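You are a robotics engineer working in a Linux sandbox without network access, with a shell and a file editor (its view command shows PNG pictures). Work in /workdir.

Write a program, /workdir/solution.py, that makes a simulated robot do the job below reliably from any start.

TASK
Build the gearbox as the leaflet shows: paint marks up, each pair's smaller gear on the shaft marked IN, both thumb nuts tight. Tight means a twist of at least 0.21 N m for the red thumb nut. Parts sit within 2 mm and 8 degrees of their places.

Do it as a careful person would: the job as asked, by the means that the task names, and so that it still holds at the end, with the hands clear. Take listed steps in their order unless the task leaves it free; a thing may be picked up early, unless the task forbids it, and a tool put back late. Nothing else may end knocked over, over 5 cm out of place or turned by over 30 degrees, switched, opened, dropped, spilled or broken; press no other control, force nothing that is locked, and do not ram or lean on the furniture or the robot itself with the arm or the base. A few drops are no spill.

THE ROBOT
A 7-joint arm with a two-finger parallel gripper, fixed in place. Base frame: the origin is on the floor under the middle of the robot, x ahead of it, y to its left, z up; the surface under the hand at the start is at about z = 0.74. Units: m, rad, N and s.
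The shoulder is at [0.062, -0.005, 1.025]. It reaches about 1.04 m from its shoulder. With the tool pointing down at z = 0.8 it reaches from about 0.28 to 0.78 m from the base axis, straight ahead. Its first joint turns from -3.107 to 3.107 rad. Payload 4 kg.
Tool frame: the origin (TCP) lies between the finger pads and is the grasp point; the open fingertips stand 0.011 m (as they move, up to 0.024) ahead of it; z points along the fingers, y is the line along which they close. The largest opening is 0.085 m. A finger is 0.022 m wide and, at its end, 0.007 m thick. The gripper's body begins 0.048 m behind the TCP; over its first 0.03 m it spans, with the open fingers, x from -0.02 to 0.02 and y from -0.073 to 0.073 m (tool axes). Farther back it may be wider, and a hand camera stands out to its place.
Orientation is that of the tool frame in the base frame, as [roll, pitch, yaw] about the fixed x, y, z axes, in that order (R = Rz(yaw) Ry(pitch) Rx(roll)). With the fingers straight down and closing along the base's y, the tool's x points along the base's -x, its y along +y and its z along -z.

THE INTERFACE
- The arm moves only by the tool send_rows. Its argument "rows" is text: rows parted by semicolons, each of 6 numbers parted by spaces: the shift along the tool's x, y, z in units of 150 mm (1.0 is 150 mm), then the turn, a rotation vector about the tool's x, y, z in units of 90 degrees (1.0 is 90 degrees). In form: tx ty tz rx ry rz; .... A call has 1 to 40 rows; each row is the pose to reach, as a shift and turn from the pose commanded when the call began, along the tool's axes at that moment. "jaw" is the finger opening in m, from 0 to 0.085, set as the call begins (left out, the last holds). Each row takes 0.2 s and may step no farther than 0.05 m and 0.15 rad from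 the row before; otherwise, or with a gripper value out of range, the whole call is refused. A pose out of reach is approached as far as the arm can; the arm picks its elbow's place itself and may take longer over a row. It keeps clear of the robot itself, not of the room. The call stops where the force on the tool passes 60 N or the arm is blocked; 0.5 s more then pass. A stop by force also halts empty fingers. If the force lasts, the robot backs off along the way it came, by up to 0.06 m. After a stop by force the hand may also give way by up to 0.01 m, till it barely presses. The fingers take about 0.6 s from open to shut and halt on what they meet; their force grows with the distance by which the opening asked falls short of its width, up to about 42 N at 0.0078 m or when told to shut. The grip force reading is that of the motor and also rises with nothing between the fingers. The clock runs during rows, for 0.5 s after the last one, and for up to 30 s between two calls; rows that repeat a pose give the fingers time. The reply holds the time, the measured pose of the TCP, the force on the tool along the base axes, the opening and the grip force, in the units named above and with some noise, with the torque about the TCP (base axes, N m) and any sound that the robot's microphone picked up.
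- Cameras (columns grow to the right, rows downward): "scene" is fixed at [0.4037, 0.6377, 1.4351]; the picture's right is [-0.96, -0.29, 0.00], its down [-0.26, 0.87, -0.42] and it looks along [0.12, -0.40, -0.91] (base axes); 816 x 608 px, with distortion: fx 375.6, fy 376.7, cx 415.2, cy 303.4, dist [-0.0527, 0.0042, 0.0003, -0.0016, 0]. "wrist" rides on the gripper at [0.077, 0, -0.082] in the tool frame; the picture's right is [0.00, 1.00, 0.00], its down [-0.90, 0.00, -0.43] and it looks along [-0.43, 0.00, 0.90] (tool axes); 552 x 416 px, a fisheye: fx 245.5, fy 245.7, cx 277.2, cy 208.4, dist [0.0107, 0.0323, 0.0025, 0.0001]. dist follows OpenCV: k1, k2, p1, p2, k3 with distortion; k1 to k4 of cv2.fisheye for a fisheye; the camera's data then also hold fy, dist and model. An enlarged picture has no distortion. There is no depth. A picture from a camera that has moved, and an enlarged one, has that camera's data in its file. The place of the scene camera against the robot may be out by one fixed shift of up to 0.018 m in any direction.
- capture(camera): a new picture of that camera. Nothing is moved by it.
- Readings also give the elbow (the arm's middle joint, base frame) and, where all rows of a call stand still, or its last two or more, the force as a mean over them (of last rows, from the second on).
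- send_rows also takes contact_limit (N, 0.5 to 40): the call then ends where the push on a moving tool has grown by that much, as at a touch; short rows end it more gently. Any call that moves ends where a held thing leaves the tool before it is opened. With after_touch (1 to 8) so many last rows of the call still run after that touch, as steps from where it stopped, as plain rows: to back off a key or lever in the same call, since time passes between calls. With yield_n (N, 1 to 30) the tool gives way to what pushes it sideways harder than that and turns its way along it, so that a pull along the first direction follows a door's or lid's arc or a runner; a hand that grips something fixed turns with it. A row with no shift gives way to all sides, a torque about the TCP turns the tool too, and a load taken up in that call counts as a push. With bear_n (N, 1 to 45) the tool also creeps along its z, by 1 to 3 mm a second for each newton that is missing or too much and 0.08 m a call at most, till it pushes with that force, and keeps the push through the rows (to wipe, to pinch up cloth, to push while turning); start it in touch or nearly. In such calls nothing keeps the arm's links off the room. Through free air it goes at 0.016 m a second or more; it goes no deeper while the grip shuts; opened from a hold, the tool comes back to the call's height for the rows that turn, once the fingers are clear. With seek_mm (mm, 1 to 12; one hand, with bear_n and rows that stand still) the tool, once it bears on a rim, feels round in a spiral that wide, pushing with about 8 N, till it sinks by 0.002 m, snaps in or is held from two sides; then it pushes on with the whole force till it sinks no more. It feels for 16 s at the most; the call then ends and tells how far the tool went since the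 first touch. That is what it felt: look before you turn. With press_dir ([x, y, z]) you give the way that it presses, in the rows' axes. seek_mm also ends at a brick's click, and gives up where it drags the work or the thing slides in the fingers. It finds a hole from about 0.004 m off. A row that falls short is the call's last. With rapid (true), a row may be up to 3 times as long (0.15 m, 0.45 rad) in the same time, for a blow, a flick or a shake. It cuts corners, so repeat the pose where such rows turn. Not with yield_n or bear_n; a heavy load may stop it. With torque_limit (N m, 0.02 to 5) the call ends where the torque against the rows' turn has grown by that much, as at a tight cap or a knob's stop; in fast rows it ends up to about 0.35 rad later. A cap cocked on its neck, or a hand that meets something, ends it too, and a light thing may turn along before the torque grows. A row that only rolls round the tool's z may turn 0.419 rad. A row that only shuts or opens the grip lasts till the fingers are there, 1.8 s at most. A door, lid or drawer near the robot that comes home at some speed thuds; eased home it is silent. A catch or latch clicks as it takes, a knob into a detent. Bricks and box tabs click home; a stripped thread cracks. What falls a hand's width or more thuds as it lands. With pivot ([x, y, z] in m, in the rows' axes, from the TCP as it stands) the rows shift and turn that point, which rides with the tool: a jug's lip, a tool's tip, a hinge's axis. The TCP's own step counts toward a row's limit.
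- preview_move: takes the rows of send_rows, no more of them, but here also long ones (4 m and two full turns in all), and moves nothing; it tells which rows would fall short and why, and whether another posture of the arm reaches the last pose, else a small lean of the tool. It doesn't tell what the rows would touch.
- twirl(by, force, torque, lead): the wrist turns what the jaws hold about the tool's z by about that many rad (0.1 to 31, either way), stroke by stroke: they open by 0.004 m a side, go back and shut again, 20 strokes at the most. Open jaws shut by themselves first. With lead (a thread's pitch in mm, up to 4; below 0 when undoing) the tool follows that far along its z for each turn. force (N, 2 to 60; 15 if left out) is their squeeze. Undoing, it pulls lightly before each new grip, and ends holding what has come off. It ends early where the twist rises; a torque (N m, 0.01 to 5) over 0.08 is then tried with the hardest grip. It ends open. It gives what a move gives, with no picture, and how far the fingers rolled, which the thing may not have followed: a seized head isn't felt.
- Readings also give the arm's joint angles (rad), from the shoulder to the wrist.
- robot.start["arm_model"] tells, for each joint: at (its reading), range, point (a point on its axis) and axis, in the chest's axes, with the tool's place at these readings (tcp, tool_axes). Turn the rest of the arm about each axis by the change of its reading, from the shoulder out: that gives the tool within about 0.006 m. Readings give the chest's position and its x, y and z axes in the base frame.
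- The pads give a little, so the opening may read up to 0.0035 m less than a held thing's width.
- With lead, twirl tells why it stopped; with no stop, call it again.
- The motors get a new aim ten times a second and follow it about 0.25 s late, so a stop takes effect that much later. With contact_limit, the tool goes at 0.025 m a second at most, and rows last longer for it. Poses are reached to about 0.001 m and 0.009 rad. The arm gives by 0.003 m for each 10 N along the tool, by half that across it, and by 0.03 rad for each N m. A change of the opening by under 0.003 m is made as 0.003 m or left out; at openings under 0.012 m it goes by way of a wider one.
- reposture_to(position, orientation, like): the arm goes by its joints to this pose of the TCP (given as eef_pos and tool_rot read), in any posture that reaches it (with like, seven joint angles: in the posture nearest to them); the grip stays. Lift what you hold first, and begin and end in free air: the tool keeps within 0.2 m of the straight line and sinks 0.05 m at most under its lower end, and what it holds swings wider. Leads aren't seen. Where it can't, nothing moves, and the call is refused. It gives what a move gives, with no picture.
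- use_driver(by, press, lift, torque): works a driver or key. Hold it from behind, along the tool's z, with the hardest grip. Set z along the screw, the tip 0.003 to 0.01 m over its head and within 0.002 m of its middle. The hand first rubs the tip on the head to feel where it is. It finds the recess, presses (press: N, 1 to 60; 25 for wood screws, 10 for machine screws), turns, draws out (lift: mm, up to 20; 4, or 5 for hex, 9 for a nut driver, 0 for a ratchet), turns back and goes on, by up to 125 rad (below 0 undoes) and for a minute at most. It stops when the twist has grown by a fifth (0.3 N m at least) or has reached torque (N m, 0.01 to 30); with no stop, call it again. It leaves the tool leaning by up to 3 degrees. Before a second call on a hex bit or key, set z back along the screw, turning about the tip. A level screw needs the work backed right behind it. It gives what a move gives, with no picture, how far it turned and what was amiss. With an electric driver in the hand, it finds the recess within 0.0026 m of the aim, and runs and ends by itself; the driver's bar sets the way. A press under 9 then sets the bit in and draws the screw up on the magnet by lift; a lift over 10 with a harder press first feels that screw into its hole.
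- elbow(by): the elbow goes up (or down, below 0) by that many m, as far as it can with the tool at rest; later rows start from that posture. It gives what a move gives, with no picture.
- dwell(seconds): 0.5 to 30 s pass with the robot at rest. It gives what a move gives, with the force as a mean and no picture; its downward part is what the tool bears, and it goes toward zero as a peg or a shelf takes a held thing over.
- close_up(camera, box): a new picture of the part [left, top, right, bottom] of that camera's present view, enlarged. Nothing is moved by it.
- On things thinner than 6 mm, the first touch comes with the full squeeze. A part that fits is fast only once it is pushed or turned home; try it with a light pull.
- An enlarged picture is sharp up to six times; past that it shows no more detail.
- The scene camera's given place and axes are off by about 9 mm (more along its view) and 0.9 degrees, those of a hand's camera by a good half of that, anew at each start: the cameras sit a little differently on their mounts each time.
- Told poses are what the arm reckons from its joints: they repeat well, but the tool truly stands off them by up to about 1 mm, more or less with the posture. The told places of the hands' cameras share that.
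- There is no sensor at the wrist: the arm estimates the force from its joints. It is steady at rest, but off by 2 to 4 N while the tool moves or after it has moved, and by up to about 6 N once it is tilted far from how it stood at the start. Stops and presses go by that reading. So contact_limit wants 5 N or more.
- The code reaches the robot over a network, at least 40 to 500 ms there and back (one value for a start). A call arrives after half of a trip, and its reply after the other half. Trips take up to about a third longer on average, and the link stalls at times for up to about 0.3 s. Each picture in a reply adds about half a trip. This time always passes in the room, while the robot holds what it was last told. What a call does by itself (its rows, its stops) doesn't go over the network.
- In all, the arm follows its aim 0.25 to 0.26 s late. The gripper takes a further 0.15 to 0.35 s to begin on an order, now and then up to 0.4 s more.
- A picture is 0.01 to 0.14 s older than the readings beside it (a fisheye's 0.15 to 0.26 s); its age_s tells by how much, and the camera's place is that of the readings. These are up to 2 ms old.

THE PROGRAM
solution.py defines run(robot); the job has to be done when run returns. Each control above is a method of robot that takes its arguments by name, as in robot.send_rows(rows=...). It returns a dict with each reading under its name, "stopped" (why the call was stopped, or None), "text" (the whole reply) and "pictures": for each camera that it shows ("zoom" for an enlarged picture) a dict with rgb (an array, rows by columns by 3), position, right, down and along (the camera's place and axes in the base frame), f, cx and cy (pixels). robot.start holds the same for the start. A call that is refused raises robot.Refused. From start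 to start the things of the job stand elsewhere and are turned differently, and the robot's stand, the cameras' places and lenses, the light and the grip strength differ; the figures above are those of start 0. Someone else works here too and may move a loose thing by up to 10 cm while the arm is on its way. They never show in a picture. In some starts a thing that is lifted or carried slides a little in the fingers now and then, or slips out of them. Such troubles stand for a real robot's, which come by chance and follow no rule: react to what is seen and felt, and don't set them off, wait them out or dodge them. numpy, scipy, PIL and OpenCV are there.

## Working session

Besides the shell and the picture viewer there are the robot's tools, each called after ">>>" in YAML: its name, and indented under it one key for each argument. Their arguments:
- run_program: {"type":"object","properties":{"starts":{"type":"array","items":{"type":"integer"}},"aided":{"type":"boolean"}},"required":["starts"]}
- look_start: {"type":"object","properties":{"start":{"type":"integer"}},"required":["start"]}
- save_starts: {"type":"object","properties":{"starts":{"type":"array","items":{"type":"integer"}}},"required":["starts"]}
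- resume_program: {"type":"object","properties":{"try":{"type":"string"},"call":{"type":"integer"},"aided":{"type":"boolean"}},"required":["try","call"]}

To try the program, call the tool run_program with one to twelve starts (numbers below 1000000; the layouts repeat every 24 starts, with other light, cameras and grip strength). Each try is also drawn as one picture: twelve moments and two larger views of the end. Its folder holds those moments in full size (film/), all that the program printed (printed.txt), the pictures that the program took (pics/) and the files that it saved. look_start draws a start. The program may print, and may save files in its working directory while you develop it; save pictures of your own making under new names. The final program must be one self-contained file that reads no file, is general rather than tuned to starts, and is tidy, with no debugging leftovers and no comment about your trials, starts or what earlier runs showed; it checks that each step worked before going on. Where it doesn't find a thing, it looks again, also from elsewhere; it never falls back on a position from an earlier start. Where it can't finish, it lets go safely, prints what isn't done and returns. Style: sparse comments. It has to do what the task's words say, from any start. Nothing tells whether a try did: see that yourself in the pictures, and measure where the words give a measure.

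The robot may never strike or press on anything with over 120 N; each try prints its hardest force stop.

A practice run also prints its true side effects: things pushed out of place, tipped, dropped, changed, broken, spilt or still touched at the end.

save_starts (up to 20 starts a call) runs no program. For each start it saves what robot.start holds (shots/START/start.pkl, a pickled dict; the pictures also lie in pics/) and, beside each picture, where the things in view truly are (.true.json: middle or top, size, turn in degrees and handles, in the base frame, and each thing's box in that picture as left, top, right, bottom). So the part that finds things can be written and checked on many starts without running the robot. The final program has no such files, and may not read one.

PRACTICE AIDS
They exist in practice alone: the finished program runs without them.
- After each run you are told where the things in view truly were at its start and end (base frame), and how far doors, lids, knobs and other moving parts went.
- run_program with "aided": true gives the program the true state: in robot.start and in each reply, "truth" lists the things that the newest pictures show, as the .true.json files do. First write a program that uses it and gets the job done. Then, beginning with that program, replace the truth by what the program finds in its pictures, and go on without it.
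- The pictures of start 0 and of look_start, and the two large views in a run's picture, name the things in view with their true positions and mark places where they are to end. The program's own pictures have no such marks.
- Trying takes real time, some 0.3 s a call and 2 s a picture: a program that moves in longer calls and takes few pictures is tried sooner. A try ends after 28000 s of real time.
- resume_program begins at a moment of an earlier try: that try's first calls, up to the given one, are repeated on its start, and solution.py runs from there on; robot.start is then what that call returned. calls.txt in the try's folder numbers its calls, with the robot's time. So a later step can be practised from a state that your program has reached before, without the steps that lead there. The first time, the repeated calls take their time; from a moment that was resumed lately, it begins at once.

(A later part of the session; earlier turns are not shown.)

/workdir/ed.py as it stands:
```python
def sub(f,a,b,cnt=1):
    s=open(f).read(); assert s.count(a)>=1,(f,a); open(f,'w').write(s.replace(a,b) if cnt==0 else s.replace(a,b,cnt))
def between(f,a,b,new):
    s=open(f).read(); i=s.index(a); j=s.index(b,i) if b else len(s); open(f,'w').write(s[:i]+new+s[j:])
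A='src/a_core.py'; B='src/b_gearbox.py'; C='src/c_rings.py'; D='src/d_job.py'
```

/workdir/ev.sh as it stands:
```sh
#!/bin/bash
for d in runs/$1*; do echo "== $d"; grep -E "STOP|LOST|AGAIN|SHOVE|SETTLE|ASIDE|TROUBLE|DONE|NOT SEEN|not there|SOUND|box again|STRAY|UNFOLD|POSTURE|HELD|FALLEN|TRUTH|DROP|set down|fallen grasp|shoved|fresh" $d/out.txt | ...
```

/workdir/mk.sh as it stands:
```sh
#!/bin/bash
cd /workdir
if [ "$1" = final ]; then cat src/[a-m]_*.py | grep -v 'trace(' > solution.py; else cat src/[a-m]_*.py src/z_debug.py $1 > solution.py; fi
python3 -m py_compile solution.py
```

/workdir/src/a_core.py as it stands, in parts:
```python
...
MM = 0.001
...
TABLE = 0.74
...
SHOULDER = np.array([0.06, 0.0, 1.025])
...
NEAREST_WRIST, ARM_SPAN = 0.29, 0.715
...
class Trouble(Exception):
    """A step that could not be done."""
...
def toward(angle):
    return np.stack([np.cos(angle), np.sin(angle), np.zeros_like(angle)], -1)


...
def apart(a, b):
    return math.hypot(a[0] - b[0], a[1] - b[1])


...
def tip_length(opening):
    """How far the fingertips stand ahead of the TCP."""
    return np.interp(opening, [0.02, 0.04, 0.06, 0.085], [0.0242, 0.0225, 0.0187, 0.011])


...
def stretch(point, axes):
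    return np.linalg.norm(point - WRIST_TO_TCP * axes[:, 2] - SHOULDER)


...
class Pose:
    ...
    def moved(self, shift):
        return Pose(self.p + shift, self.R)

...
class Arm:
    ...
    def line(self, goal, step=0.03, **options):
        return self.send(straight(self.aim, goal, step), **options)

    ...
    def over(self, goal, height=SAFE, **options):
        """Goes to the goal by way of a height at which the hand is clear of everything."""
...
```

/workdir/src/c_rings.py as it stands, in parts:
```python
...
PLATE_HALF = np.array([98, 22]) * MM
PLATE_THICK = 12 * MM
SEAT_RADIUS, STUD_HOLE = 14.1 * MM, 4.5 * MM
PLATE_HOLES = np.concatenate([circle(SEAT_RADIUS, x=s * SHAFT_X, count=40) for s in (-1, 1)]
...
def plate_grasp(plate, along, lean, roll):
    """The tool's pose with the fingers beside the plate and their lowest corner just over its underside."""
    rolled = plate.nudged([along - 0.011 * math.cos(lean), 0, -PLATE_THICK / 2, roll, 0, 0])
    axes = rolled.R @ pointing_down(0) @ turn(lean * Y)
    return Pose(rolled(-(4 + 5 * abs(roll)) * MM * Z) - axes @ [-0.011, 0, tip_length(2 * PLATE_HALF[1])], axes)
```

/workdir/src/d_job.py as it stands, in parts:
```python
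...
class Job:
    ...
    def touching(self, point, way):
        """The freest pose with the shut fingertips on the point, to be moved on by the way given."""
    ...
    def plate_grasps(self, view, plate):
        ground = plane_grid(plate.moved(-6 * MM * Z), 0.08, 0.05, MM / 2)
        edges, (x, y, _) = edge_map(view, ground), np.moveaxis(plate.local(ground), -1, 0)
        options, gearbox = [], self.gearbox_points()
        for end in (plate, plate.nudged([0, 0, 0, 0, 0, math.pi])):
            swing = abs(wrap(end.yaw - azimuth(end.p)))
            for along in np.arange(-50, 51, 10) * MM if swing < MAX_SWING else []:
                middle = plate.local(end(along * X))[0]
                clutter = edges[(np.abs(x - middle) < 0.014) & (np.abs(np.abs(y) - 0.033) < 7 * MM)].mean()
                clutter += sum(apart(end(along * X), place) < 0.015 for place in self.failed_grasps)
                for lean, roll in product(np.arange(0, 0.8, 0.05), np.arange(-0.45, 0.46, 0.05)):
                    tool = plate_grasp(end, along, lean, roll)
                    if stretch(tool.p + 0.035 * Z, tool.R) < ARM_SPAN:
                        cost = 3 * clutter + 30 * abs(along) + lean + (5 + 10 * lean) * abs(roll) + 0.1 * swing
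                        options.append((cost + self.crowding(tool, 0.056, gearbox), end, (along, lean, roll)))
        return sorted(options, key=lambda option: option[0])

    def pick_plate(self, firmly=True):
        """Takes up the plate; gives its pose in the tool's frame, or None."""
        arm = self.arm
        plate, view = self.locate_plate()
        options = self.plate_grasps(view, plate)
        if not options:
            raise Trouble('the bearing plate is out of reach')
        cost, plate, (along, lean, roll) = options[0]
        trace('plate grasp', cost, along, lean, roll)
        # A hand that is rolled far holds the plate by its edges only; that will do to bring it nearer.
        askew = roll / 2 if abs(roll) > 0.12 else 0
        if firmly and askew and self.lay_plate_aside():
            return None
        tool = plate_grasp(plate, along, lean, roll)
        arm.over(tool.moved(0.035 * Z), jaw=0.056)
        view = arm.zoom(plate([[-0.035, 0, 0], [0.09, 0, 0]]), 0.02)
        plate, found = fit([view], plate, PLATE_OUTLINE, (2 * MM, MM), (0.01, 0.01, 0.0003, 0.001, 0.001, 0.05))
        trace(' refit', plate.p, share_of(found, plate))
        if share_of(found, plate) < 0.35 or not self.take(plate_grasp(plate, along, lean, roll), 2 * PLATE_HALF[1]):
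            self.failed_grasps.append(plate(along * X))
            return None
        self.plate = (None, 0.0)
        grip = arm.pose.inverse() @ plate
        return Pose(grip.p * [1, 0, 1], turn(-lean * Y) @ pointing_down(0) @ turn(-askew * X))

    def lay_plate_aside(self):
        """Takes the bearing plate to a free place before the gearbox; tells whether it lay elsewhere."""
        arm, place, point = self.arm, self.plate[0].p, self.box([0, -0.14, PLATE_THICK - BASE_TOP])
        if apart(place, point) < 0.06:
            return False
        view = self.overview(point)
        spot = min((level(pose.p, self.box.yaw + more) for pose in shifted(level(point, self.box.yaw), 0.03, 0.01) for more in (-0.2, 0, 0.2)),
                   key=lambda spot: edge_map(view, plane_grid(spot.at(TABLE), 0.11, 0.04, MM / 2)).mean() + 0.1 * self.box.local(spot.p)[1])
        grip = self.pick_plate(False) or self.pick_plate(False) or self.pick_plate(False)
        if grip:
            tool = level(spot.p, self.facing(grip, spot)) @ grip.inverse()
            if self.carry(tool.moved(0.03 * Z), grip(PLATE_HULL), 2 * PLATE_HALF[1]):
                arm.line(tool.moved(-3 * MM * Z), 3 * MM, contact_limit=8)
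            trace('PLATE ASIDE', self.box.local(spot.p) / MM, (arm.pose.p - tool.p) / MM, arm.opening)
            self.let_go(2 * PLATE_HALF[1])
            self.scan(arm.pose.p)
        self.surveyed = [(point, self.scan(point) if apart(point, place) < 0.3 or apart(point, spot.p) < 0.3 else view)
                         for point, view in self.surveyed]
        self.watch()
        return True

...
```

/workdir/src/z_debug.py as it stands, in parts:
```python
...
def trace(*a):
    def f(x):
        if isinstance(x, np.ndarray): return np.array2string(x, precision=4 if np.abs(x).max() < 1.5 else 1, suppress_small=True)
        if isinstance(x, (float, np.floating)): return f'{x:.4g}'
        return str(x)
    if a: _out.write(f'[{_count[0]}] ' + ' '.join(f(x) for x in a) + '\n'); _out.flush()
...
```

View /workdir/tmp/m.png

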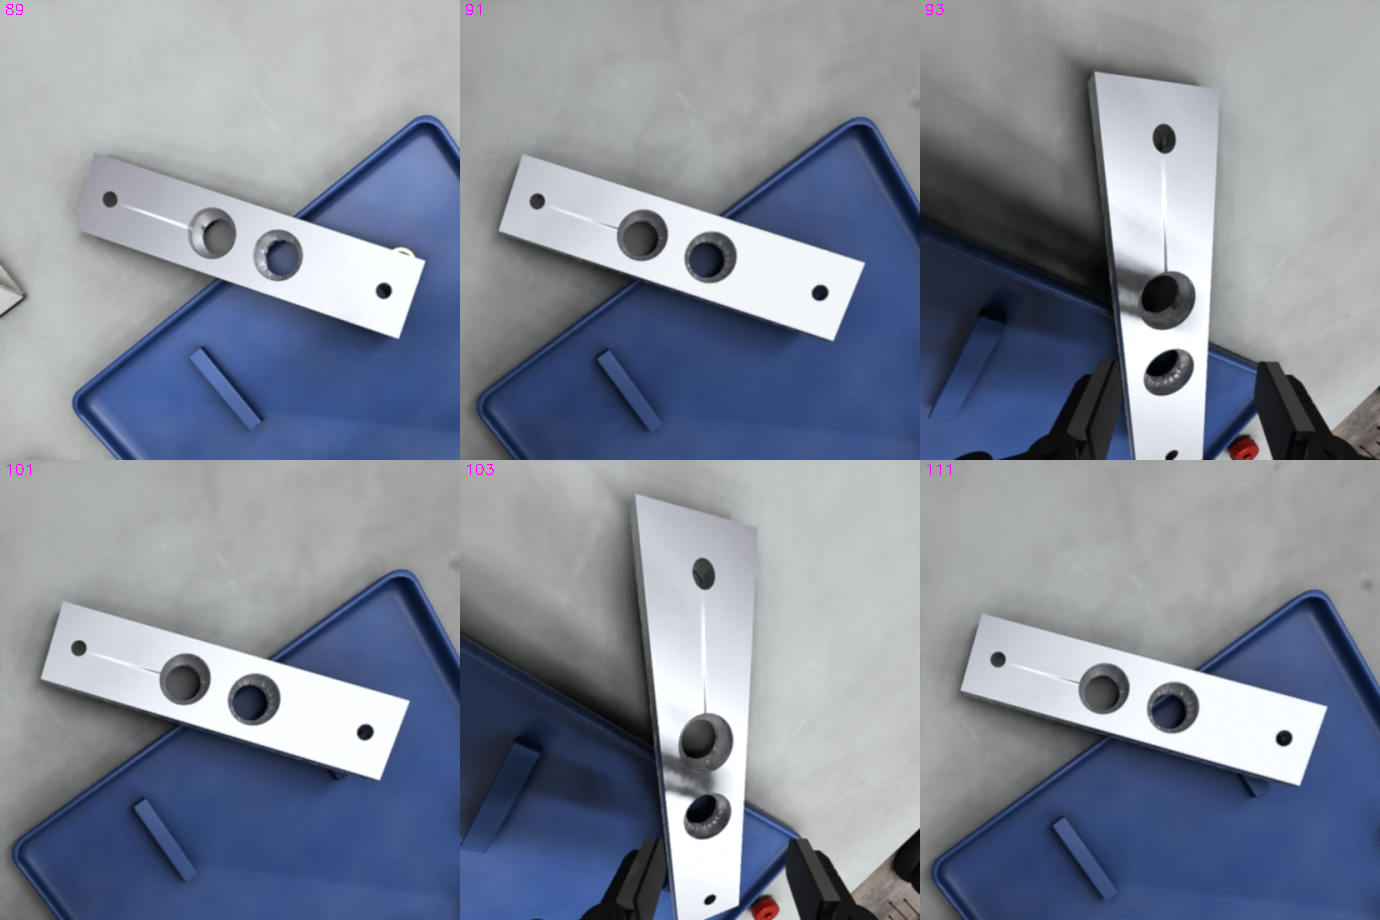

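```bash
cd /workdir && cat > p.py <<'E'
from ed import *
sub(C,"PLATE_THICK = 12 * MM\n","PLATE_THICK, PLATE_SPAN = 12 * MM, 45 * MM\n")
sub(C,"-(4 + 5 * abs(roll)) * MM * Z) - axes @ [-0.011, 0, tip_length(2 * PLATE_HALF[1])], axes)","-(4 + 6 * abs(roll)) * MM * Z) - axes @ [-0.011, 0, tip_length(PLATE_SPAN)], axes)")
sub(D,"2 * PLATE_HALF[1]","PLATE_SPAN",0)
sub(D,"np.arange(-0.45, 0.46, 0.05)","np.arange(-6, 7) / 20")
sub(D,"if stretch(tool.p + 0.035 * Z, tool.R) < ARM_SPAN:\n                        cost = 3 * clutter","if stretch(tool.p + 0.035 * Z, tool.R) < ARM_SPAN and plate.p[2] - 0.04 * abs(roll) > TABLE + 9 * MM:\n                        cost = 3 * clutter")
sub(D,'''        if not options:
            raise Trouble('the bearing plate is out of reach')
''','''        if not options or options[0][0] > 2.5 and options[0][2][2]:
            self.pull_plate(plate)
            return None
''')
sub(D,'''    def pick_plate(self, firmly=True):''','''    def pull_plate(self, plate):
        """Draws the nearer end of a plate that lies far off toward the robot."""
        arm, way = self.arm, toward(plate.yaw + math.pi / 2)
        way *= -np.sign(way @ (plate.p - SHOULDER))
        end = min(plate([[-0.07, 0, -7 * MM], [0.07, 0, -7 * MM]]), key=lambda end: apart(end, SHOULDER))
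        tool = self.touching(end - 0.036 * way, 0.065 * way)
        arm.over(tool.moved(0.03 * Z), jaw=0.0)
        arm.line(tool, 4 * MM, contact_limit=6)
        trace('PULL plate', (arm.pose.p - tool.p) / MM, tool.tilt)
        arm.line(arm.aim.moved(0.065 * way), 4 * MM, contact_limit=12)
        trace(' pulled', (arm.pose.p - tool.p) / MM, arm.force)
        arm.line(arm.aim.moved(0.03 * Z - 0.01 * way))
        self.failed_grasps.clear()

    def pick_plate(self, firmly=True):''')
sub(D,"grip = self.pick_plate(False) or self.pick_plate(False) or self.pick_plate(False)","grip = next(filter(None, (self.pick_plate(firmly=False) for _ in range(6))), None)")
sub('ev.sh','STOP|','STOP|PULL|pulled|')
E
python3 p.py && ./mk.sh && grep -n "^30[0-9]" runs/034_start22/calls.txt | cut -c1-80; grep -n "^8[0-9] " runs/034_start14/calls.txt | cut -c1-80
```

```text
300:300 533.2 s send_rows
301:301 533.3 s close_up
302:302 536.0 s send_rows
303:303 536.1 s close_up
304:304 539.3 s send_rows
305:305 539.4 s close_up
306:306 541.7 s send_rows
307:307 541.7 s close_up
308:308 545.9 s send_rows
309:309 545.9 s close_up
80:80 152.4 s send_rows
81:81 152.8 s close_up
82:82 156.0 s send_rows
83:83 156.3 s close_up
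84:84 159.5 s send_rows
85:85 159.8 s close_up
86:86 163.6 s send_rows
87:87 163.9 s close_up
88:88 168.9 s send_rows
89:89 169.2 s close_up
```

>>> run_program:
  starts: [14,22,19,20]

```text
start 14: the program ran to its end; ended at 1318 s after 455 calls; force stops 0; side effects: none; picture: runs/035_start14/film.png
truly, at the start (base frame, m): gearbox end plate middle [0.578, 0.264, 0.806], turned -41.0 degrees; bronze bush middle [0.633, 0.032, 0.748], turned -45.0 degrees; small red marked gear middle [0.201, 0.341, 0.746], turned -119.0 degrees; large red marked gear middle [0.451, 0.598, 0.746], turned 92.0 degrees; small yellow marked gear middle [0.36, 0.421, 0.75], turned -107.0 degrees; large yellow marked gear middle [0.41, 0.368, 0.75], turned -45.0 degrees; small green marked gear middle [0.361, 0.304, 0.75], turned -45.0 degrees; large green marked gear middle [0.284, 0.461, 0.75], turned 48.0 degrees; small blue marked gear middle [0.265, 0.282, 0.746], turned 172.0 degrees; large blue marked gear middle [0.404, 0.489, 0.75], turned -45.0 degrees; white marked gear middle [0.189, 0.526, 0.746], turned -38.0 degrees; white marked gear middle [0.444, 0.43, 0.75], turned -24.0 degrees; black spacer middle [0.675, -0.01, 0.75], turned -45.0 degrees; black spacer middle [0.671, 0.049, 0.75], turned 28.0 degrees; bearing plate middle [0.855, 0.108, 0.76], turned -100.0 degrees; small ball bearing middle [0.718, -0.053, 0.75], turned -45.0 degrees
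truly, at the end (base frame, m): gearbox end plate middle [0.578, 0.264, 0.806], turned -41.0 degrees; small red marked gear middle [0.562, 0.276, 0.779], turned -108.0 degrees; large red marked gear middle [0.593, 0.25, 0.779], turned -2.0 degrees; small yellow marked gear middle [0.562, 0.276, 0.791], turned -88.0 degrees; large yellow marked gear middle [0.593, 0.25, 0.791], turned -59.0 degrees; small green marked gear middle [0.562, 0.276, 0.803], turned -41.0 degrees; large green marked gear middle [0.593, 0.25, 0.803], turned 64.0 degrees; small blue marked gear middle [0.563, 0.277, 0.815], turned 77.0 degrees; large blue marked gear middle [0.592, 0.251, 0.815], turned -40.0 degrees; white marked gear middle [0.593, 0.251, 0.827], turned -36.0 degrees; white marked gear middle [0.562, 0.276, 0.827], turned -2.0 degrees; bearing plate middle [0.577, 0.263, 0.852], turned -41.0 degrees; small ball bearing middle [0.562, 0.276, 0.857], turned -48.0 degrees; small ball bearing middle [0.592, 0.25, 0.857], turned 101.0 degrees; red thumb nut middle [0.515, 0.317, 0.865], turned -76.0 degrees; red thumb nut middle [0.64, 0.21, 0.865], turned -30.0 degrees

start 22: the program ran to its end; ended at 1258 s after 466 calls; force stops 0; side effects: none; picture: runs/035_start22/film.png
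truly, at the start (base frame, m): gearbox end plate middle [0.647, 0.236, 0.806], turned -49.0 degrees; bronze bush middle [0.668, -0.003, 0.748], turned -45.0 degrees; bronze bush middle [0.752, 0.063, 0.748], turned 162.0 degrees; small red marked gear middle [0.3, 0.368, 0.75], turned 31.0 degrees; large red marked gear middle [0.406, 0.491, 0.75], turned 35.0 degrees; small yellow marked gear middle [0.245, 0.296, 0.746], turned 105.0 degrees; large yellow marked gear middle [0.445, 0.333, 0.75], turned -45.0 degrees; small green marked gear middle [0.396, 0.269, 0.75], turned -45.0 degrees; large green marked gear middle [0.318, 0.441, 0.75], turned -110.0 degrees; small blue marked gear middle [0.305, 0.247, 0.746], turned -67.0 degrees; large blue marked gear middle [0.51, 0.541, 0.746], turned 154.0 degrees; white marked gear middle [0.382, 0.396, 0.75], turned -45.0 degrees; white marked gear middle [0.503, 0.391, 0.75], turned -45.0 degrees; black spacer middle [0.711, -0.046, 0.75], turned -45.0 degrees; black spacer middle [0.833, -0.082, 0.75], turned 99.0 degrees; bearing plate middle [0.861, 0.065, 0.759], turned -82.0 degrees
truly, at the end (base frame, m): gearbox end plate middle [0.647, 0.236, 0.806], turned -49.0 degrees; large red marked gear middle [0.66, 0.221, 0.779], turned 87.0 degrees; large yellow marked gear middle [0.661, 0.221, 0.791], turned -49.0 degrees; large green marked gear middle [0.661, 0.221, 0.803], turned -104.0 degrees; large blue marked gear middle [0.66, 0.221, 0.815], turned 81.0 degrees; bearing plate middle [0.647, 0.236, 0.852], turned -49.0 degrees; small ball bearing middle [0.634, 0.251, 0.857], turned -55.0 degrees; small ball bearing middle [0.66, 0.221, 0.857], turned -45.0 degrees; red thumb nut middle [0.593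, 0.298, 0.865], turned -64.0 degrees; red thumb nut middle [0.702, 0.175, 0.865], turned 37.0 degrees; gearbox leaflet middle [0.802, 0.414, 0.873], turned -46.0 degrees; blue gearbox tray middle [0.788, -0.01, 0.747], turned -45.0 degrees

start 19: the program ran to its end; ended at 1149 s after 406 calls; force stops 0; side effects: none; picture: runs/035_start19/film.png
truly, at the start (base frame, m): gearbox end plate middle [0.498, 0.305, 0.806], turned -39.0 degrees; bronze bush middle [0.527, 0.067, 0.748], turned -45.0 degrees; bronze bush middle [0.609, 0.046, 0.748], turned 135.0 degrees; small red marked gear middle [0.099, 0.369, 0.746], turned -147.0 degrees; large red marked gear middle [0.235, 0.588, 0.75], turned -45.0 degrees; small yellow marked gear middle [0.151, 0.446, 0.75], turned 90.0 degrees; large yellow marked gear middle [0.304, 0.403, 0.75], turned -45.0 degrees; small green marked gear middle [0.255, 0.339, 0.75], turned -45.0 degrees; large green marked gear middle [0.236, 0.478, 0.75], turned 2.0 degrees; small blue marked gear middle [0.151, 0.322, 0.746], turned -94.0 degrees; large blue marked gear middle [0.306, 0.647, 0.746], turned 112.0 degrees; white marked gear middle [0.123, 0.592, 0.746], turned -83.0 degrees; white marked gear middle [0.349, 0.499, 0.75], turned 60.0 degrees; black spacer middle [0.569, 0.025, 0.75], turned -45.0 degrees; black spacer middle [0.72, 0.006, 0.75], turned 144.0 degrees; bearing plate middle [0.7, 0.113, 0.758], turned -45.0 degrees
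truly, at the end (base frame, m): gearbox end plate middle [0.498, 0.305, 0.806], turned -39.0 degrees; small red marked gear middle [0.482, 0.317, 0.779], turned -141.0 degrees; large red marked gear middle [0.514, 0.292, 0.779], turned -176.0 degrees; small yellow marked gear middle [0.482, 0.317, 0.791], turned 103.0 degrees; large yellow marked gear middle [0.513, 0.292, 0.791], turned -35.0 degrees; small green marked gear middle [0.482, 0.317, 0.803], turned -38.0 degrees; large green marked gear middle [0.513, 0.292, 0.803], turned 8.0 degrees; small blue marked gear middle [0.483, 0.318, 0.815], turned 153.0 degrees; large blue marked gear middle [0.514, 0.292, 0.815], turned 123.0 degrees; white marked gear middle [0.513, 0.292, 0.827], turned -66.0 degrees; white marked gear middle [0.483, 0.318, 0.827], turned -35.0 degrees; bearing plate middle [0.498, 0.305, 0.852], turned -39.0 degrees; small ball bearing middle [0.483, 0.317, 0.857], turned -53.0 degrees; small ball bearing middle [0.513, 0.292, 0.857], turned -29.0 degrees; red thumb nut middle [0.434, 0.356, 0.865], turned -79.0 degrees; red thumb nut middle [0.562, 0.253, 0.865], turned -129.0 degrees

start 20: the program ran to its end; ended at 1082 s after 382 calls; force stops 0; side effects: none; picture: runs/035_start20/film.png
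truly, at the start (base frame, m): gearbox end plate middle [0.589, 0.329, 0.806], turned -44.0 degrees; bronze bush middle [0.633, 0.103, 0.748], turned -45.0 degrees; bronze bush middle [0.652, 0.133, 0.748], turned 160.0 degrees; small red marked gear middle [0.202, 0.41, 0.746], turned -65.0 degrees; large red marked gear middle [0.441, 0.643, 0.746], turned -170.0 degrees; small yellow marked gear middle [0.247, 0.503, 0.75], turned -101.0 degrees; large yellow marked gear middle [0.41, 0.439, 0.75], turned -45.0 degrees; small green marked gear middle [0.36, 0.375, 0.75], turned -45.0 degrees; large green marked gear middle [0.312, 0.538, 0.75], turned 127.0 degrees; small blue marked gear middle [0.29, 0.419, 0.75], turned -84.0 degrees; large blue marked gear middle [0.348, 0.603, 0.75], turned 21.0 degrees; white marked gear middle [0.136, 0.54, 0.746], turned 153.0 degrees; white marked gear middle [0.468, 0.497, 0.75], turned -45.0 degrees; black spacer middle [0.675, 0.06, 0.75], turned -45.0 degrees; black spacer middle [0.705, 0.181, 0.75], turned 48.0 degrees; bearing plate middle [0.806, 0.149, 0.758], turned -45.0 degrees
truly, at the end (base frame, m): gearbox end plate middle [0.589, 0.329, 0.806], turned -44.0 degrees; small red marked gear middle [0.575, 0.343, 0.779], turned -105.0 degrees; large red marked gear middle [0.603, 0.315, 0.779], turned 73.0 degrees; small yellow marked gear middle [0.575, 0.343, 0.791], turned -97.0 degrees; large yellow marked gear middle [0.603, 0.315, 0.791], turned -47.0 degrees; small green marked gear middle [0.574, 0.342, 0.803], turned -43.0 degrees; large green marked gear middle [0.603, 0.315, 0.803], turned 128.0 degrees; small blue marked gear middle [0.575, 0.342, 0.815], turned 171.0 degrees; large blue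 marked gear middle [0.603, 0.315, 0.815], turned 23.0 degrees; white marked gear middle [0.603, 0.315, 0.827], turned 141.0 degrees; white marked gear middle [0.575, 0.342, 0.827], turned -39.0 degrees; bearing plate middle [0.589, 0.328, 0.852], turned -43.0 degrees; small ball bearing middle [0.603, 0.315, 0.857], turned -59.0 degrees; small ball bearing middle [0.574, 0.342, 0.857], turned 170.0 degrees; red thumb nut middle [0.53, 0.385, 0.865], turned -84.0 degrees; red thumb nut middle [0.649, 0.272, 0.865], turned -18.0 degrees
```

```bash
cd /workdir; ./ev.sh 035 | grep -vE "fresh [0-9]|POSTURE"; grep -E "plate|held|pressed|twirl" runs/035_start14/out.txt runs/035_start22/out.txt -h | cut -c1-170
```

```text
== runs/035_start14
[93] PULL plate [-0.3515  0.0495 -0.2181] 0.45
[94]  pulled [-63.9  11.8   0.9] [ 1.3  0.6 -1.2]
[101] PULL plate [ 0.1484 -0.359  -1.0024] 0.45
[102]  pulled [-62.2  19.3  -0.1] [ 1.1 -1.2  0.2]
[114] PLATE ASIDE [  10. -170.    0.] [-0.4074  0.2442  1.3657] 0.044
[153] UNFOLD [0.103, 0.147, -1.159, 2.251, 0.246, 0.644, -0.246]
[454] DONE
== runs/035_start19
[211] SETTLE white gear
[217] SETTLE white gear
[265] STOP send_rows stopped in row 7: the held thing left the tool
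[266] LOST plate [0.5505 0.1177 0.835 ] 0.0353
[269] AGAIN plate
[405] DONE
== runs/035_start20
[306]  HELD [0.0081 0.0078 0.352 ] [0. 0. 0.] 0.8333
[381] DONE
== runs/035_start22
[48] AGAIN bronze bush
[52] not there bronze bush [ 0.6676 -0.0027  0.751 ]
[172] UNFOLD [-0.363, 0.044, -1.155, 2.302, 0.066, 0.621, -0.042]
[195] STOP send_rows stopped in row 9: the held thing left the tool
[196] LOST large blue gear [0.5032 0.2622 0.8363] [-114.   -89.5   84. ] 0.0372
[199]  fresh [0.3007]
[205] FALLEN large blue gear [0.4712 0.3161 0.758 ] 0.5726 [ 0.4768  0.3108  0.7557 -0.2005  0.1943  0.9602] [-167.9  -77.1    3.4]
[205]  fallen grasp 1.154 100 0 0.0558
[211]  set down 0.2849 [ 0.1898  1.005  -1.1169] 0.046 [-0.061, 0.883, -0.302, 1.581, -0.07, 0.744, 1.778] stopped in row 10: the force on the tool changed by as much as 
[215]  fresh [0.404  0.1108]
[221] FALLEN large blue gear [0.5445 0.1486 0.758 ] 0.6259 [0.5478 0.1498 0.7465 0.0337 0.0398 0.9986] [  -0.3 -130.7   -5.8]
[308] PLATE ASIDE [   0. -170.    0.] [ 0.8 -0.1  3. ] 0.0456
[331] AGAIN plate
[389] AGAIN thumb nut
[465] DONE
[43] plate [0.853  0.1079 0.764 ] 0.8756
[91] plate [0.8538 0.1085 0.7662] [-0.0724 -0.1318 -0.0048] -100.2 0.8264 0.8597
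[93] PULL plate [-0.3515  0.0495 -0.2181] 0.45
[99] plate [0.8542 0.11   0.7653] [ 0.0406  0.1315 -0.0027] 73.18 0.8167 0.801
[101] PULL plate [ 0.1484 -0.359  -1.0024] 0.45
[107] plate [0.8569 0.1152 0.7653] [-0.0318  0.1365  0.0022] 30.23 0.7878 0.8929
[107] plate grasp 0.9663 0 0.45 0
[328] plate [0.4696 0.1287 0.7532] [-0.0031 -0.001  -0.    ] 127 0.7007 0.898
[328] plate grasp 0.1777 0 0 0
[338]  plate seat [-0.0564 -0.2543  1.0614] [-0.023  -0.0028  0.0006] 0.8673
[354]  pressed -0.3125 [ 0.9 -1.3  2.4] 0.0181 stopped in row 18: the force on the tool changed b
[375]  pressed -0.5125 [-2.8 -0.4 18.2] 0.0189 
[395]  twirl 0 14.66 [ 0.9  0.  -3.2] -1.825
[401]  twirl 0 14.66 [ 0.7  0.2 -1.9] -1.843
[407] STOP twirl the twist at the wrist rose to the torque asked for
[407]  twirl 1 8.587 [ 1.2 -0.1 -1.7] 0.539
[413] STOP twirl the twist at the wrist rose to the torque asked for
[413]  twirl 2 0.192 [ 0.9648 -0.4772  0.2675] -0.21
[433]  twirl 0 14.66 [ 2.   0.8 -1.7] -1.946
[439]  twirl 0 14.66 [ 1.1  0.8 -1.6] -1.889
[445] STOP twirl the twist at the wrist rose to the torque asked for
[445]  twirl 1 8.604 [ 1.8  0.4 -1.8] 0.562
[451] STOP twirl the twist at the wrist rose to the torque asked for
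[451]  twirl 2 0.192 [0.5989 1.1388 0.1675] -0.174
[42] plate [0.8602 0.0653 0.764 ] 0.9787
[195] STOP send_rows stopped in row 9: the held thing left the tool; the commanded pose is now the measured one
[295] plate [0.8598 0.0657 0.7659] [-0.0156 -0.0138 -0.0001] 98.59 0.9754 0.8648
[295] plate grasp 2.121 0 0 0.3
[301] plate [0.86   0.0657 0.7659] [-0.0183 -0.0128 -0.0001] 98.61 0.9742 0.8342
[301] plate grasp 2.121 0 0 0.3
[331] AGAIN plate
[335] plate [0.5204 0.1238 0.753 ] [ 0.0005  0.0012 -0.    ] 120.6 0.6882 0.9643
[335] plate grasp 0.1845 0 0 0
[345]  plate seat [-0.4988 -0.5529  1.0315] [-0.0187  0.0006 -0.0001] 0.898
[361]  pressed -0.2085 [-5.3 -2.6 18.2] 0.0192 
[380]  pressed -0.008545 [-5.4 -1.5 19.1] 0.0192 
[404]  twirl 0 14.31 [ 1.9  0.4 -2.1] -1.53
[410]  twirl 0 14.31 [ 0.9  0.4 -2.7] -1.551
[416] STOP twirl the twist at the wrist rose to the torque asked for
[416]  twirl 1 9.844 [ 0.9  0.5 -3.2] 0.106
[422] STOP twirl the twist at the wrist rose to the torque asked for
[422]  twirl 2 6.405 [ 1.0044  0.1437 -0.0285] 0.782
[444]  twirl 0 14.49 [ 1.1  0.  -2.5] -1.855
[450]  twirl 0 14.49 [ 1.3  0.  -2.6] -1.824
[456] STOP twirl the twist at the wrist rose to the torque asked for
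[456]  twirl 1 9.128 [ 1.4  0.3 -1.5] 1.048
[462] STOP twirl the twist at the wrist rose to the torque asked for
[462]  twirl 2 0.663 [ 0.9691 -0.0857 -0.2285] 0.295
```

```bash
cd /workdir; cp solution.py tmp/sol_035.py
```

```text
(no output)
```

>>> run_program:
  starts: [21,23,48,49,50,51]

```text
start 21: the program ran to its end; ended at 1286 s after 432 calls; force stops 0; side effects: none; picture: runs/036_start21/film.png
truly, at the start (base frame, m): gearbox end plate middle [0.605, 0.269, 0.806], turned -55.0 degrees; bronze bush middle [0.633, 0.032, 0.748], turned -45.0 degrees; bronze bush middle [0.679, 0.078, 0.748], turned -45.0 degrees; small red marked gear middle [0.295, 0.328, 0.75], turned -118.0 degrees; large red marked gear middle [0.418, 0.592, 0.746], turned -85.0 degrees; small yellow marked gear middle [0.161, 0.386, 0.746], turned 145.0 degrees; large yellow marked gear middle [0.41, 0.368, 0.75], turned -45.0 degrees; small green marked gear middle [0.361, 0.304, 0.75], turned -45.0 degrees; large green marked gear middle [0.11, 0.442, 0.746], turned 112.0 degrees; small blue marked gear middle [0.223, 0.422, 0.75], turned 161.0 degrees; large blue marked gear middle [0.428, 0.475, 0.75], turned -112.0 degrees; white marked gear middle [0.203, 0.537, 0.746], turned -130.0 degrees; white marked gear middle [0.498, 0.407, 0.75], turned 48.0 degrees; black spacer middle [0.675, -0.01, 0.75], turned -45.0 degrees; black spacer middle [0.796, -0.073, 0.75], turned -5.0 degrees; bearing plate middle [0.806, 0.078, 0.758], turned -45.0 degrees
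truly, at the end (base frame, m): gearbox end plate middle [0.604, 0.269, 0.806], turned -55.0 degrees; large red marked gear middle [0.616, 0.253, 0.779], turned 160.0 degrees; large yellow marked gear middle [0.616, 0.253, 0.791], turned -38.0 degrees; large green marked gear middle [0.616, 0.253, 0.803], turned 105.0 degrees; large blue marked gear middle [0.615, 0.253, 0.815], turned -108.0 degrees; bearing plate middle [0.604, 0.269, 0.852], turned -55.0 degrees; small ball bearing middle [0.615, 0.253, 0.857], turned -63.0 degrees; small ball bearing middle [0.593, 0.285, 0.857], turned -167.0 degrees; red thumb nut middle [0.651, 0.202, 0.865], turned -84.0 degrees; red thumb nut middle [0.558, 0.337, 0.865], turned 74.0 degrees; blue gearbox tray middle [0.753, 0.025, 0.747], turned -45.0 degrees; gearbox leaflet middle [0.729, 0.49, 0.873], turned -47.0 degrees

start 23: the program ran to its end; ended at 1330 s after 427 calls; force stops 0; side effects: none; picture: runs/036_start23/film.png
truly, at the start (base frame, m): gearbox end plate middle [0.625, 0.224, 0.806], turned -38.0 degrees; bronze bush middle [0.668, -0.003, 0.748], turned -45.0 degrees; bronze bush middle [0.714, 0.043, 0.748], turned -45.0 degrees; small red marked gear middle [0.237, 0.301, 0.746], turned 52.0 degrees; large red marked gear middle [0.376, 0.518, 0.75], turned -45.0 degrees; small yellow marked gear middle [0.261, 0.517, 0.746], turned -162.0 degrees; large yellow marked gear middle [0.445, 0.333, 0.75], turned -45.0 degrees; small green marked gear middle [0.396, 0.269, 0.75], turned -45.0 degrees; large green marked gear middle [0.354, 0.415, 0.75], turned -58.0 degrees; small blue marked gear middle [0.333, 0.333, 0.75], turned -54.0 degrees; large blue marked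 gear middle [0.463, 0.572, 0.746], turned 74.0 degrees; white marked gear middle [0.165, 0.417, 0.746], turned 20.0 degrees; white marked gear middle [0.503, 0.391, 0.75], turned -45.0 degrees; black spacer middle [0.711, -0.046, 0.75], turned -45.0 degrees; black spacer middle [0.791, 0.007, 0.75], turned 15.0 degrees; bearing plate middle [0.899, 0.1, 0.757], turned 31.0 degrees
truly, at the end (base frame, m): gearbox end plate middle [0.625, 0.224, 0.806], turned -37.0 degrees; bronze bush middle [0.609, 0.236, 0.768], turned -62.0 degrees; small red marked gear middle [0.609, 0.236, 0.779], turned 50.0 degrees; large red marked gear middle [0.641, 0.212, 0.779], turned -171.0 degrees; small yellow marked gear middle [0.609, 0.236, 0.791], turned -156.0 degrees; large yellow marked gear middle [0.641, 0.212, 0.791], turned -41.0 degrees; small green marked gear middle [0.609, 0.236, 0.803], turned -35.0 degrees; large green marked gear middle [0.64, 0.212, 0.803], turned -44.0 degrees; small blue marked gear middle [0.61, 0.236, 0.815], turned -67.0 degrees; large blue marked gear middle [0.641, 0.212, 0.815], turned 70.0 degrees; white marked gear middle [0.641, 0.212, 0.827], turned 2.0 degrees; white marked gear middle [0.609, 0.236, 0.827], turned -32.0 degrees; bearing plate middle [0.625, 0.224, 0.852], turned -37.0 degrees; small ball bearing middle [0.609, 0.236, 0.857], turned -49.0 degrees; small ball bearing middle [0.641, 0.212, 0.857], turned 149.0 degrees; red thumb nut middle [0.56, 0.274, 0.865], turned -74.0 degrees

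start 48: the program ran to its end; ended at 1229 s after 476 calls; force stops 0; side effects: none; picture: runs/036_start48/film.png
truly, at the start (base frame, m): gearbox end plate middle [0.544, 0.297, 0.806], turned -50.0 degrees; bronze bush middle [0.597, 0.067, 0.748], turned -45.0 degrees; bronze bush middle [0.706, 0.032, 0.748], turned -135.0 degrees; small red marked gear middle [0.239, 0.319, 0.746], turned 107.0 degrees; large red marked gear middle [0.317, 0.598, 0.75], turned -127.0 degrees; small yellow marked gear middle [0.107, 0.508, 0.746], turned 72.0 degrees; large yellow marked gear middle [0.375, 0.403, 0.75], turned -45.0 degrees; small green marked gear middle [0.325, 0.34, 0.75], turned -45.0 degrees; large green marked gear middle [0.249, 0.522, 0.75], turned 8.0 degrees; small blue marked gear middle [0.273, 0.385, 0.75], turned 123.0 degrees; large blue marked gear middle [0.384, 0.634, 0.746], turned -139.0 degrees; white marked gear middle [0.311, 0.467, 0.75], turned -45.0 degrees; white marked gear middle [0.502, 0.506, 0.746], turned -30.0 degrees; black spacer middle [0.64, 0.025, 0.75], turned -45.0 degrees; black spacer middle [0.782, -0.028, 0.75], turned 149.0 degrees; bearing plate middle [0.776, 0.13, 0.758], turned -44.0 degrees
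truly, at the end (base frame, m): gearbox end plate middle [0.543, 0.297, 0.806], turned -50.0 degrees; large red marked gear middle [0.557, 0.282, 0.779], turned 133.0 degrees; large yellow marked gear middle [0.556, 0.282, 0.791], turned -75.0 degrees; large green marked gear middle [0.556, 0.282, 0.803], turned 8.0 degrees; large blue marked gear middle [0.556, 0.282, 0.815], turned -82.0 degrees; bearing plate middle [0.543, 0.297, 0.852], turned -50.0 degrees; small ball bearing middle [0.556, 0.282, 0.857], turned -70.0 degrees; small ball bearing middle [0.531, 0.312, 0.857], turned 130.0 degrees; red thumb nut middle [0.596, 0.234, 0.865], turned -84.0 degrees; red thumb nut middle [0.491, 0.36, 0.865], turned -57.0 degrees; gearbox leaflet middle [0.755, 0.456, 0.873], turned -43.0 degrees; blue gearbox tray middle [0.718, 0.06, 0.747], turned -45.0 degrees

start 49: the program ran to its end; ended at 670 s after 330 calls; force stops 0; side effects: none; picture: runs/036_start49/film.png
truly, at the start (base frame, m): gearbox end plate middle [0.568, 0.261, 0.806], turned -45.0 degrees; bronze bush middle [0.633, 0.032, 0.748], turned -45.0 degrees; bronze bush middle [0.67, 0.055, 0.748], turned -112.0 degrees; small red marked gear middle [0.29, 0.337, 0.75], turned 131.0 degrees; large red marked gear middle [0.341, 0.553, 0.75], turned -45.0 degrees; small yellow marked gear middle [0.261, 0.426, 0.75], turned 10.0 degrees; large yellow marked gear middle [0.41, 0.368, 0.75], turned -45.0 degrees; small green marked gear middle [0.361, 0.304, 0.75], turned -45.0 degrees; large green marked gear middle [0.163, 0.39, 0.746], turned -98.0 degrees; small blue marked gear middle [0.217, 0.326, 0.746], turned -25.0 degrees; large blue marked gear middle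 [0.404, 0.489, 0.75], turned -45.0 degrees; white marked gear middle [0.225, 0.603, 0.746], turned -147.0 degrees; white marked gear middle [0.498, 0.424, 0.75], turned 148.0 degrees; black spacer middle [0.675, -0.01, 0.75], turned -45.0 degrees; black spacer middle [0.769, -0.033, 0.75], turned -44.0 degrees; bearing plate middle [0.855, 0.129, 0.758], turned 44.0 degrees
truly, at the end (base frame, m): gearbox end plate middle [0.568, 0.261, 0.806], turned -45.0 degrees; bronze bush middle [0.554, 0.275, 0.768], turned -64.0 degrees; small red marked gear middle [0.554, 0.275, 0.779], turned 48.0 degrees; large red marked gear middle [0.583, 0.247, 0.779], turned 5.0 degrees; small yellow marked gear middle [0.554, 0.275, 0.791], turned 9.0 degrees; large yellow marked gear middle [0.582, 0.247, 0.791], turned -71.0 degrees; small green marked gear middle [0.554, 0.275, 0.803], turned -44.0 degrees; large green marked gear middle [0.583, 0.247, 0.803], turned 155.0 degrees; small blue marked gear middle [0.554, 0.275, 0.815], turned -79.0 degrees; large blue marked gear middle [0.583, 0.247, 0.815], turned -36.0 degrees; white marked gear middle [0.583, 0.247, 0.827], turned 81.0 degrees; white marked gear middle [0.554, 0.275, 0.827], turned -145.0 degrees; bearing plate middle [0.568, 0.261, 0.852], turned 135.0 degrees; small ball bearing middle [0.554, 0.275, 0.857], turned -56.0 degrees; small ball bearing middle [0.81, -0.063, 0.75], turned 18.0 degrees; red thumb nut middle [0.762, -0.096, 0.751], turned -45.0 degrees
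Not done: no ball bearing was found

start 50: the program ran to its end; ended at 657 s after 319 calls; force stops 0; side effects: none; picture: runs/036_start50/film.png
truly, at the start (base frame, m): gearbox end plate middle [0.483, 0.301, 0.806], turned -47.0 degrees; bronze bush middle [0.532, 0.068, 0.748], turned -45.0 degrees; bronze bush middle [0.579, 0.114, 0.748], turned -45.0 degrees; small red marked gear middle [0.096, 0.379, 0.746], turned 57.0 degrees; large red marked gear middle [0.321, 0.66, 0.746], turned 22.0 degrees; small yellow marked gear middle [0.204, 0.367, 0.75], turned 24.0 degrees; large yellow marked gear middle [0.304, 0.403, 0.75], turned -45.0 degrees; small green marked gear middle [0.254, 0.34, 0.75], turned -45.0 degrees; large green marked gear middle [0.177, 0.53, 0.75], turned -45.0 degrees; small blue marked gear middle [0.109, 0.45, 0.75], turned -14.0 degrees; large blue marked gear middle [0.27, 0.567, 0.75], turned -92.0 degrees; white marked gear middle [0.044, 0.521, 0.746], turned 124.0 degrees; white marked gear middle [0.36, 0.485, 0.75], turned 163.0 degrees; black spacer middle [0.575, 0.025, 0.75], turned -45.0 degrees; black spacer middle [0.711, -0.021, 0.75], turned 169.0 degrees; bearing plate middle [0.749, 0.169, 0.755], turned -44.0 degrees
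truly, at the end (base frame, m): gearbox end plate middle [0.483, 0.301, 0.806], turned -47.0 degrees; bronze bush middle [0.469, 0.315, 0.768], turned -53.0 degrees; small red marked gear middle [0.469, 0.315, 0.779], turned 100.0 degrees; large red marked gear middle [0.496, 0.286, 0.779], turned 46.0 degrees; small yellow marked gear middle [0.469, 0.315, 0.791], turned 31.0 degrees; large yellow marked gear middle [0.496, 0.286, 0.791], turned -46.0 degrees; small green marked gear middle [0.469, 0.315, 0.803], turned -43.0 degrees; large green marked gear middle [0.496, 0.286, 0.803], turned -28.0 degrees; small blue marked gear middle [0.469, 0.315, 0.815], turned -104.0 degrees; large blue marked gear middle [0.496, 0.286, 0.815], turned 159.0 degrees; white marked gear middle [0.496, 0.286, 0.827], turned 124.0 degrees; white marked gear middle [0.469, 0.315, 0.827], turned 53.0 degrees; black spacer middle [0.469, 0.315, 0.839], turned -64.0 degrees; black spacer middle [0.496, 0.286, 0.839], turned 157.0 degrees; bearing plate middle [0.538, 0.355, 0.753], turned -47.0 degrees; small ball bearing middle [0.617, -0.018, 0.75], turned -45.0 degrees
Not done: the bearing plate was not found

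start 51: the program ran to its end; ended at 1215 s after 394 calls; force stops 0; side effects: none; picture: runs/036_start51/film.png
truly, at the start (base frame, m): gearbox end plate middle [0.555, 0.369, 0.806], turned -50.0 degrees; bronze bush middle [0.598, 0.138, 0.748], turned -45.0 degrees; bronze bush middle [0.762, 0.083, 0.748], turned 161.0 degrees; small red marked gear middle [0.262, 0.474, 0.75], turned -141.0 degrees; large red marked gear middle [0.417, 0.66, 0.746], turned 130.0 degrees; small yellow marked gear middle [0.104, 0.538, 0.746], turned -87.0 degrees; large yellow marked gear middle [0.375, 0.474, 0.75], turned -45.0 degrees; small green marked gear middle [0.325, 0.41, 0.75], turned -45.0 degrees; large green marked gear middle [0.176, 0.452, 0.746], turned 173.0 degrees; small blue marked gear middle [0.305, 0.543, 0.75], turned -36.0 degrees; large blue marked gear middle [0.369, 0.595, 0.75], turned -45.0 degrees; white marked gear middle [0.24, 0.599, 0.75], turned -77.0 degrees; white marked gear middle [0.46, 0.52, 0.75], turned 73.0 degrees; black spacer middle [0.64, 0.095, 0.75], turned -45.0 degrees; black spacer middle [0.844, 0.084, 0.75], turned 49.0 degrees; bearing plate middle [0.771, 0.184, 0.758], turned -45.0 degrees
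truly, at the end (base frame, m): gearbox end plate middle [0.555, 0.369, 0.806], turned -50.0 degrees; large red marked gear middle [0.567, 0.353, 0.779], turned -166.0 degrees; large yellow marked gear middle [0.567, 0.353, 0.791], turned -50.0 degrees; small green marked gear middle [0.542, 0.384, 0.803], turned -22.0 degrees; large green marked gear middle [0.567, 0.353, 0.803], turned 74.0 degrees; small blue marked gear middle [0.542, 0.384, 0.815], turned -25.0 degrees; large blue marked gear middle [0.567, 0.353, 0.815], turned -19.0 degrees; white marked gear middle [0.542, 0.384, 0.827], turned -71.0 degrees; white marked gear middle [0.567, 0.354, 0.827], turned 76.0 degrees; bearing plate middle [0.555, 0.369, 0.852], turned -50.0 degrees; small ball bearing middle [0.542, 0.384, 0.857], turned -60.0 degrees; small ball bearing middle [0.567, 0.353, 0.857], turned -149.0 degrees; red thumb nut middle [0.503, 0.432, 0.865], turned -84.0 degrees; red thumb nut middle [0.607, 0.305, 0.865], turned 35.0 degrees; gearbox leaflet middle [0.708, 0.566, 0.873], turned -47.0 degrees; blue gearbox tray middle [0.718, 0.131, 0.747], turned -45.0 degrees
```

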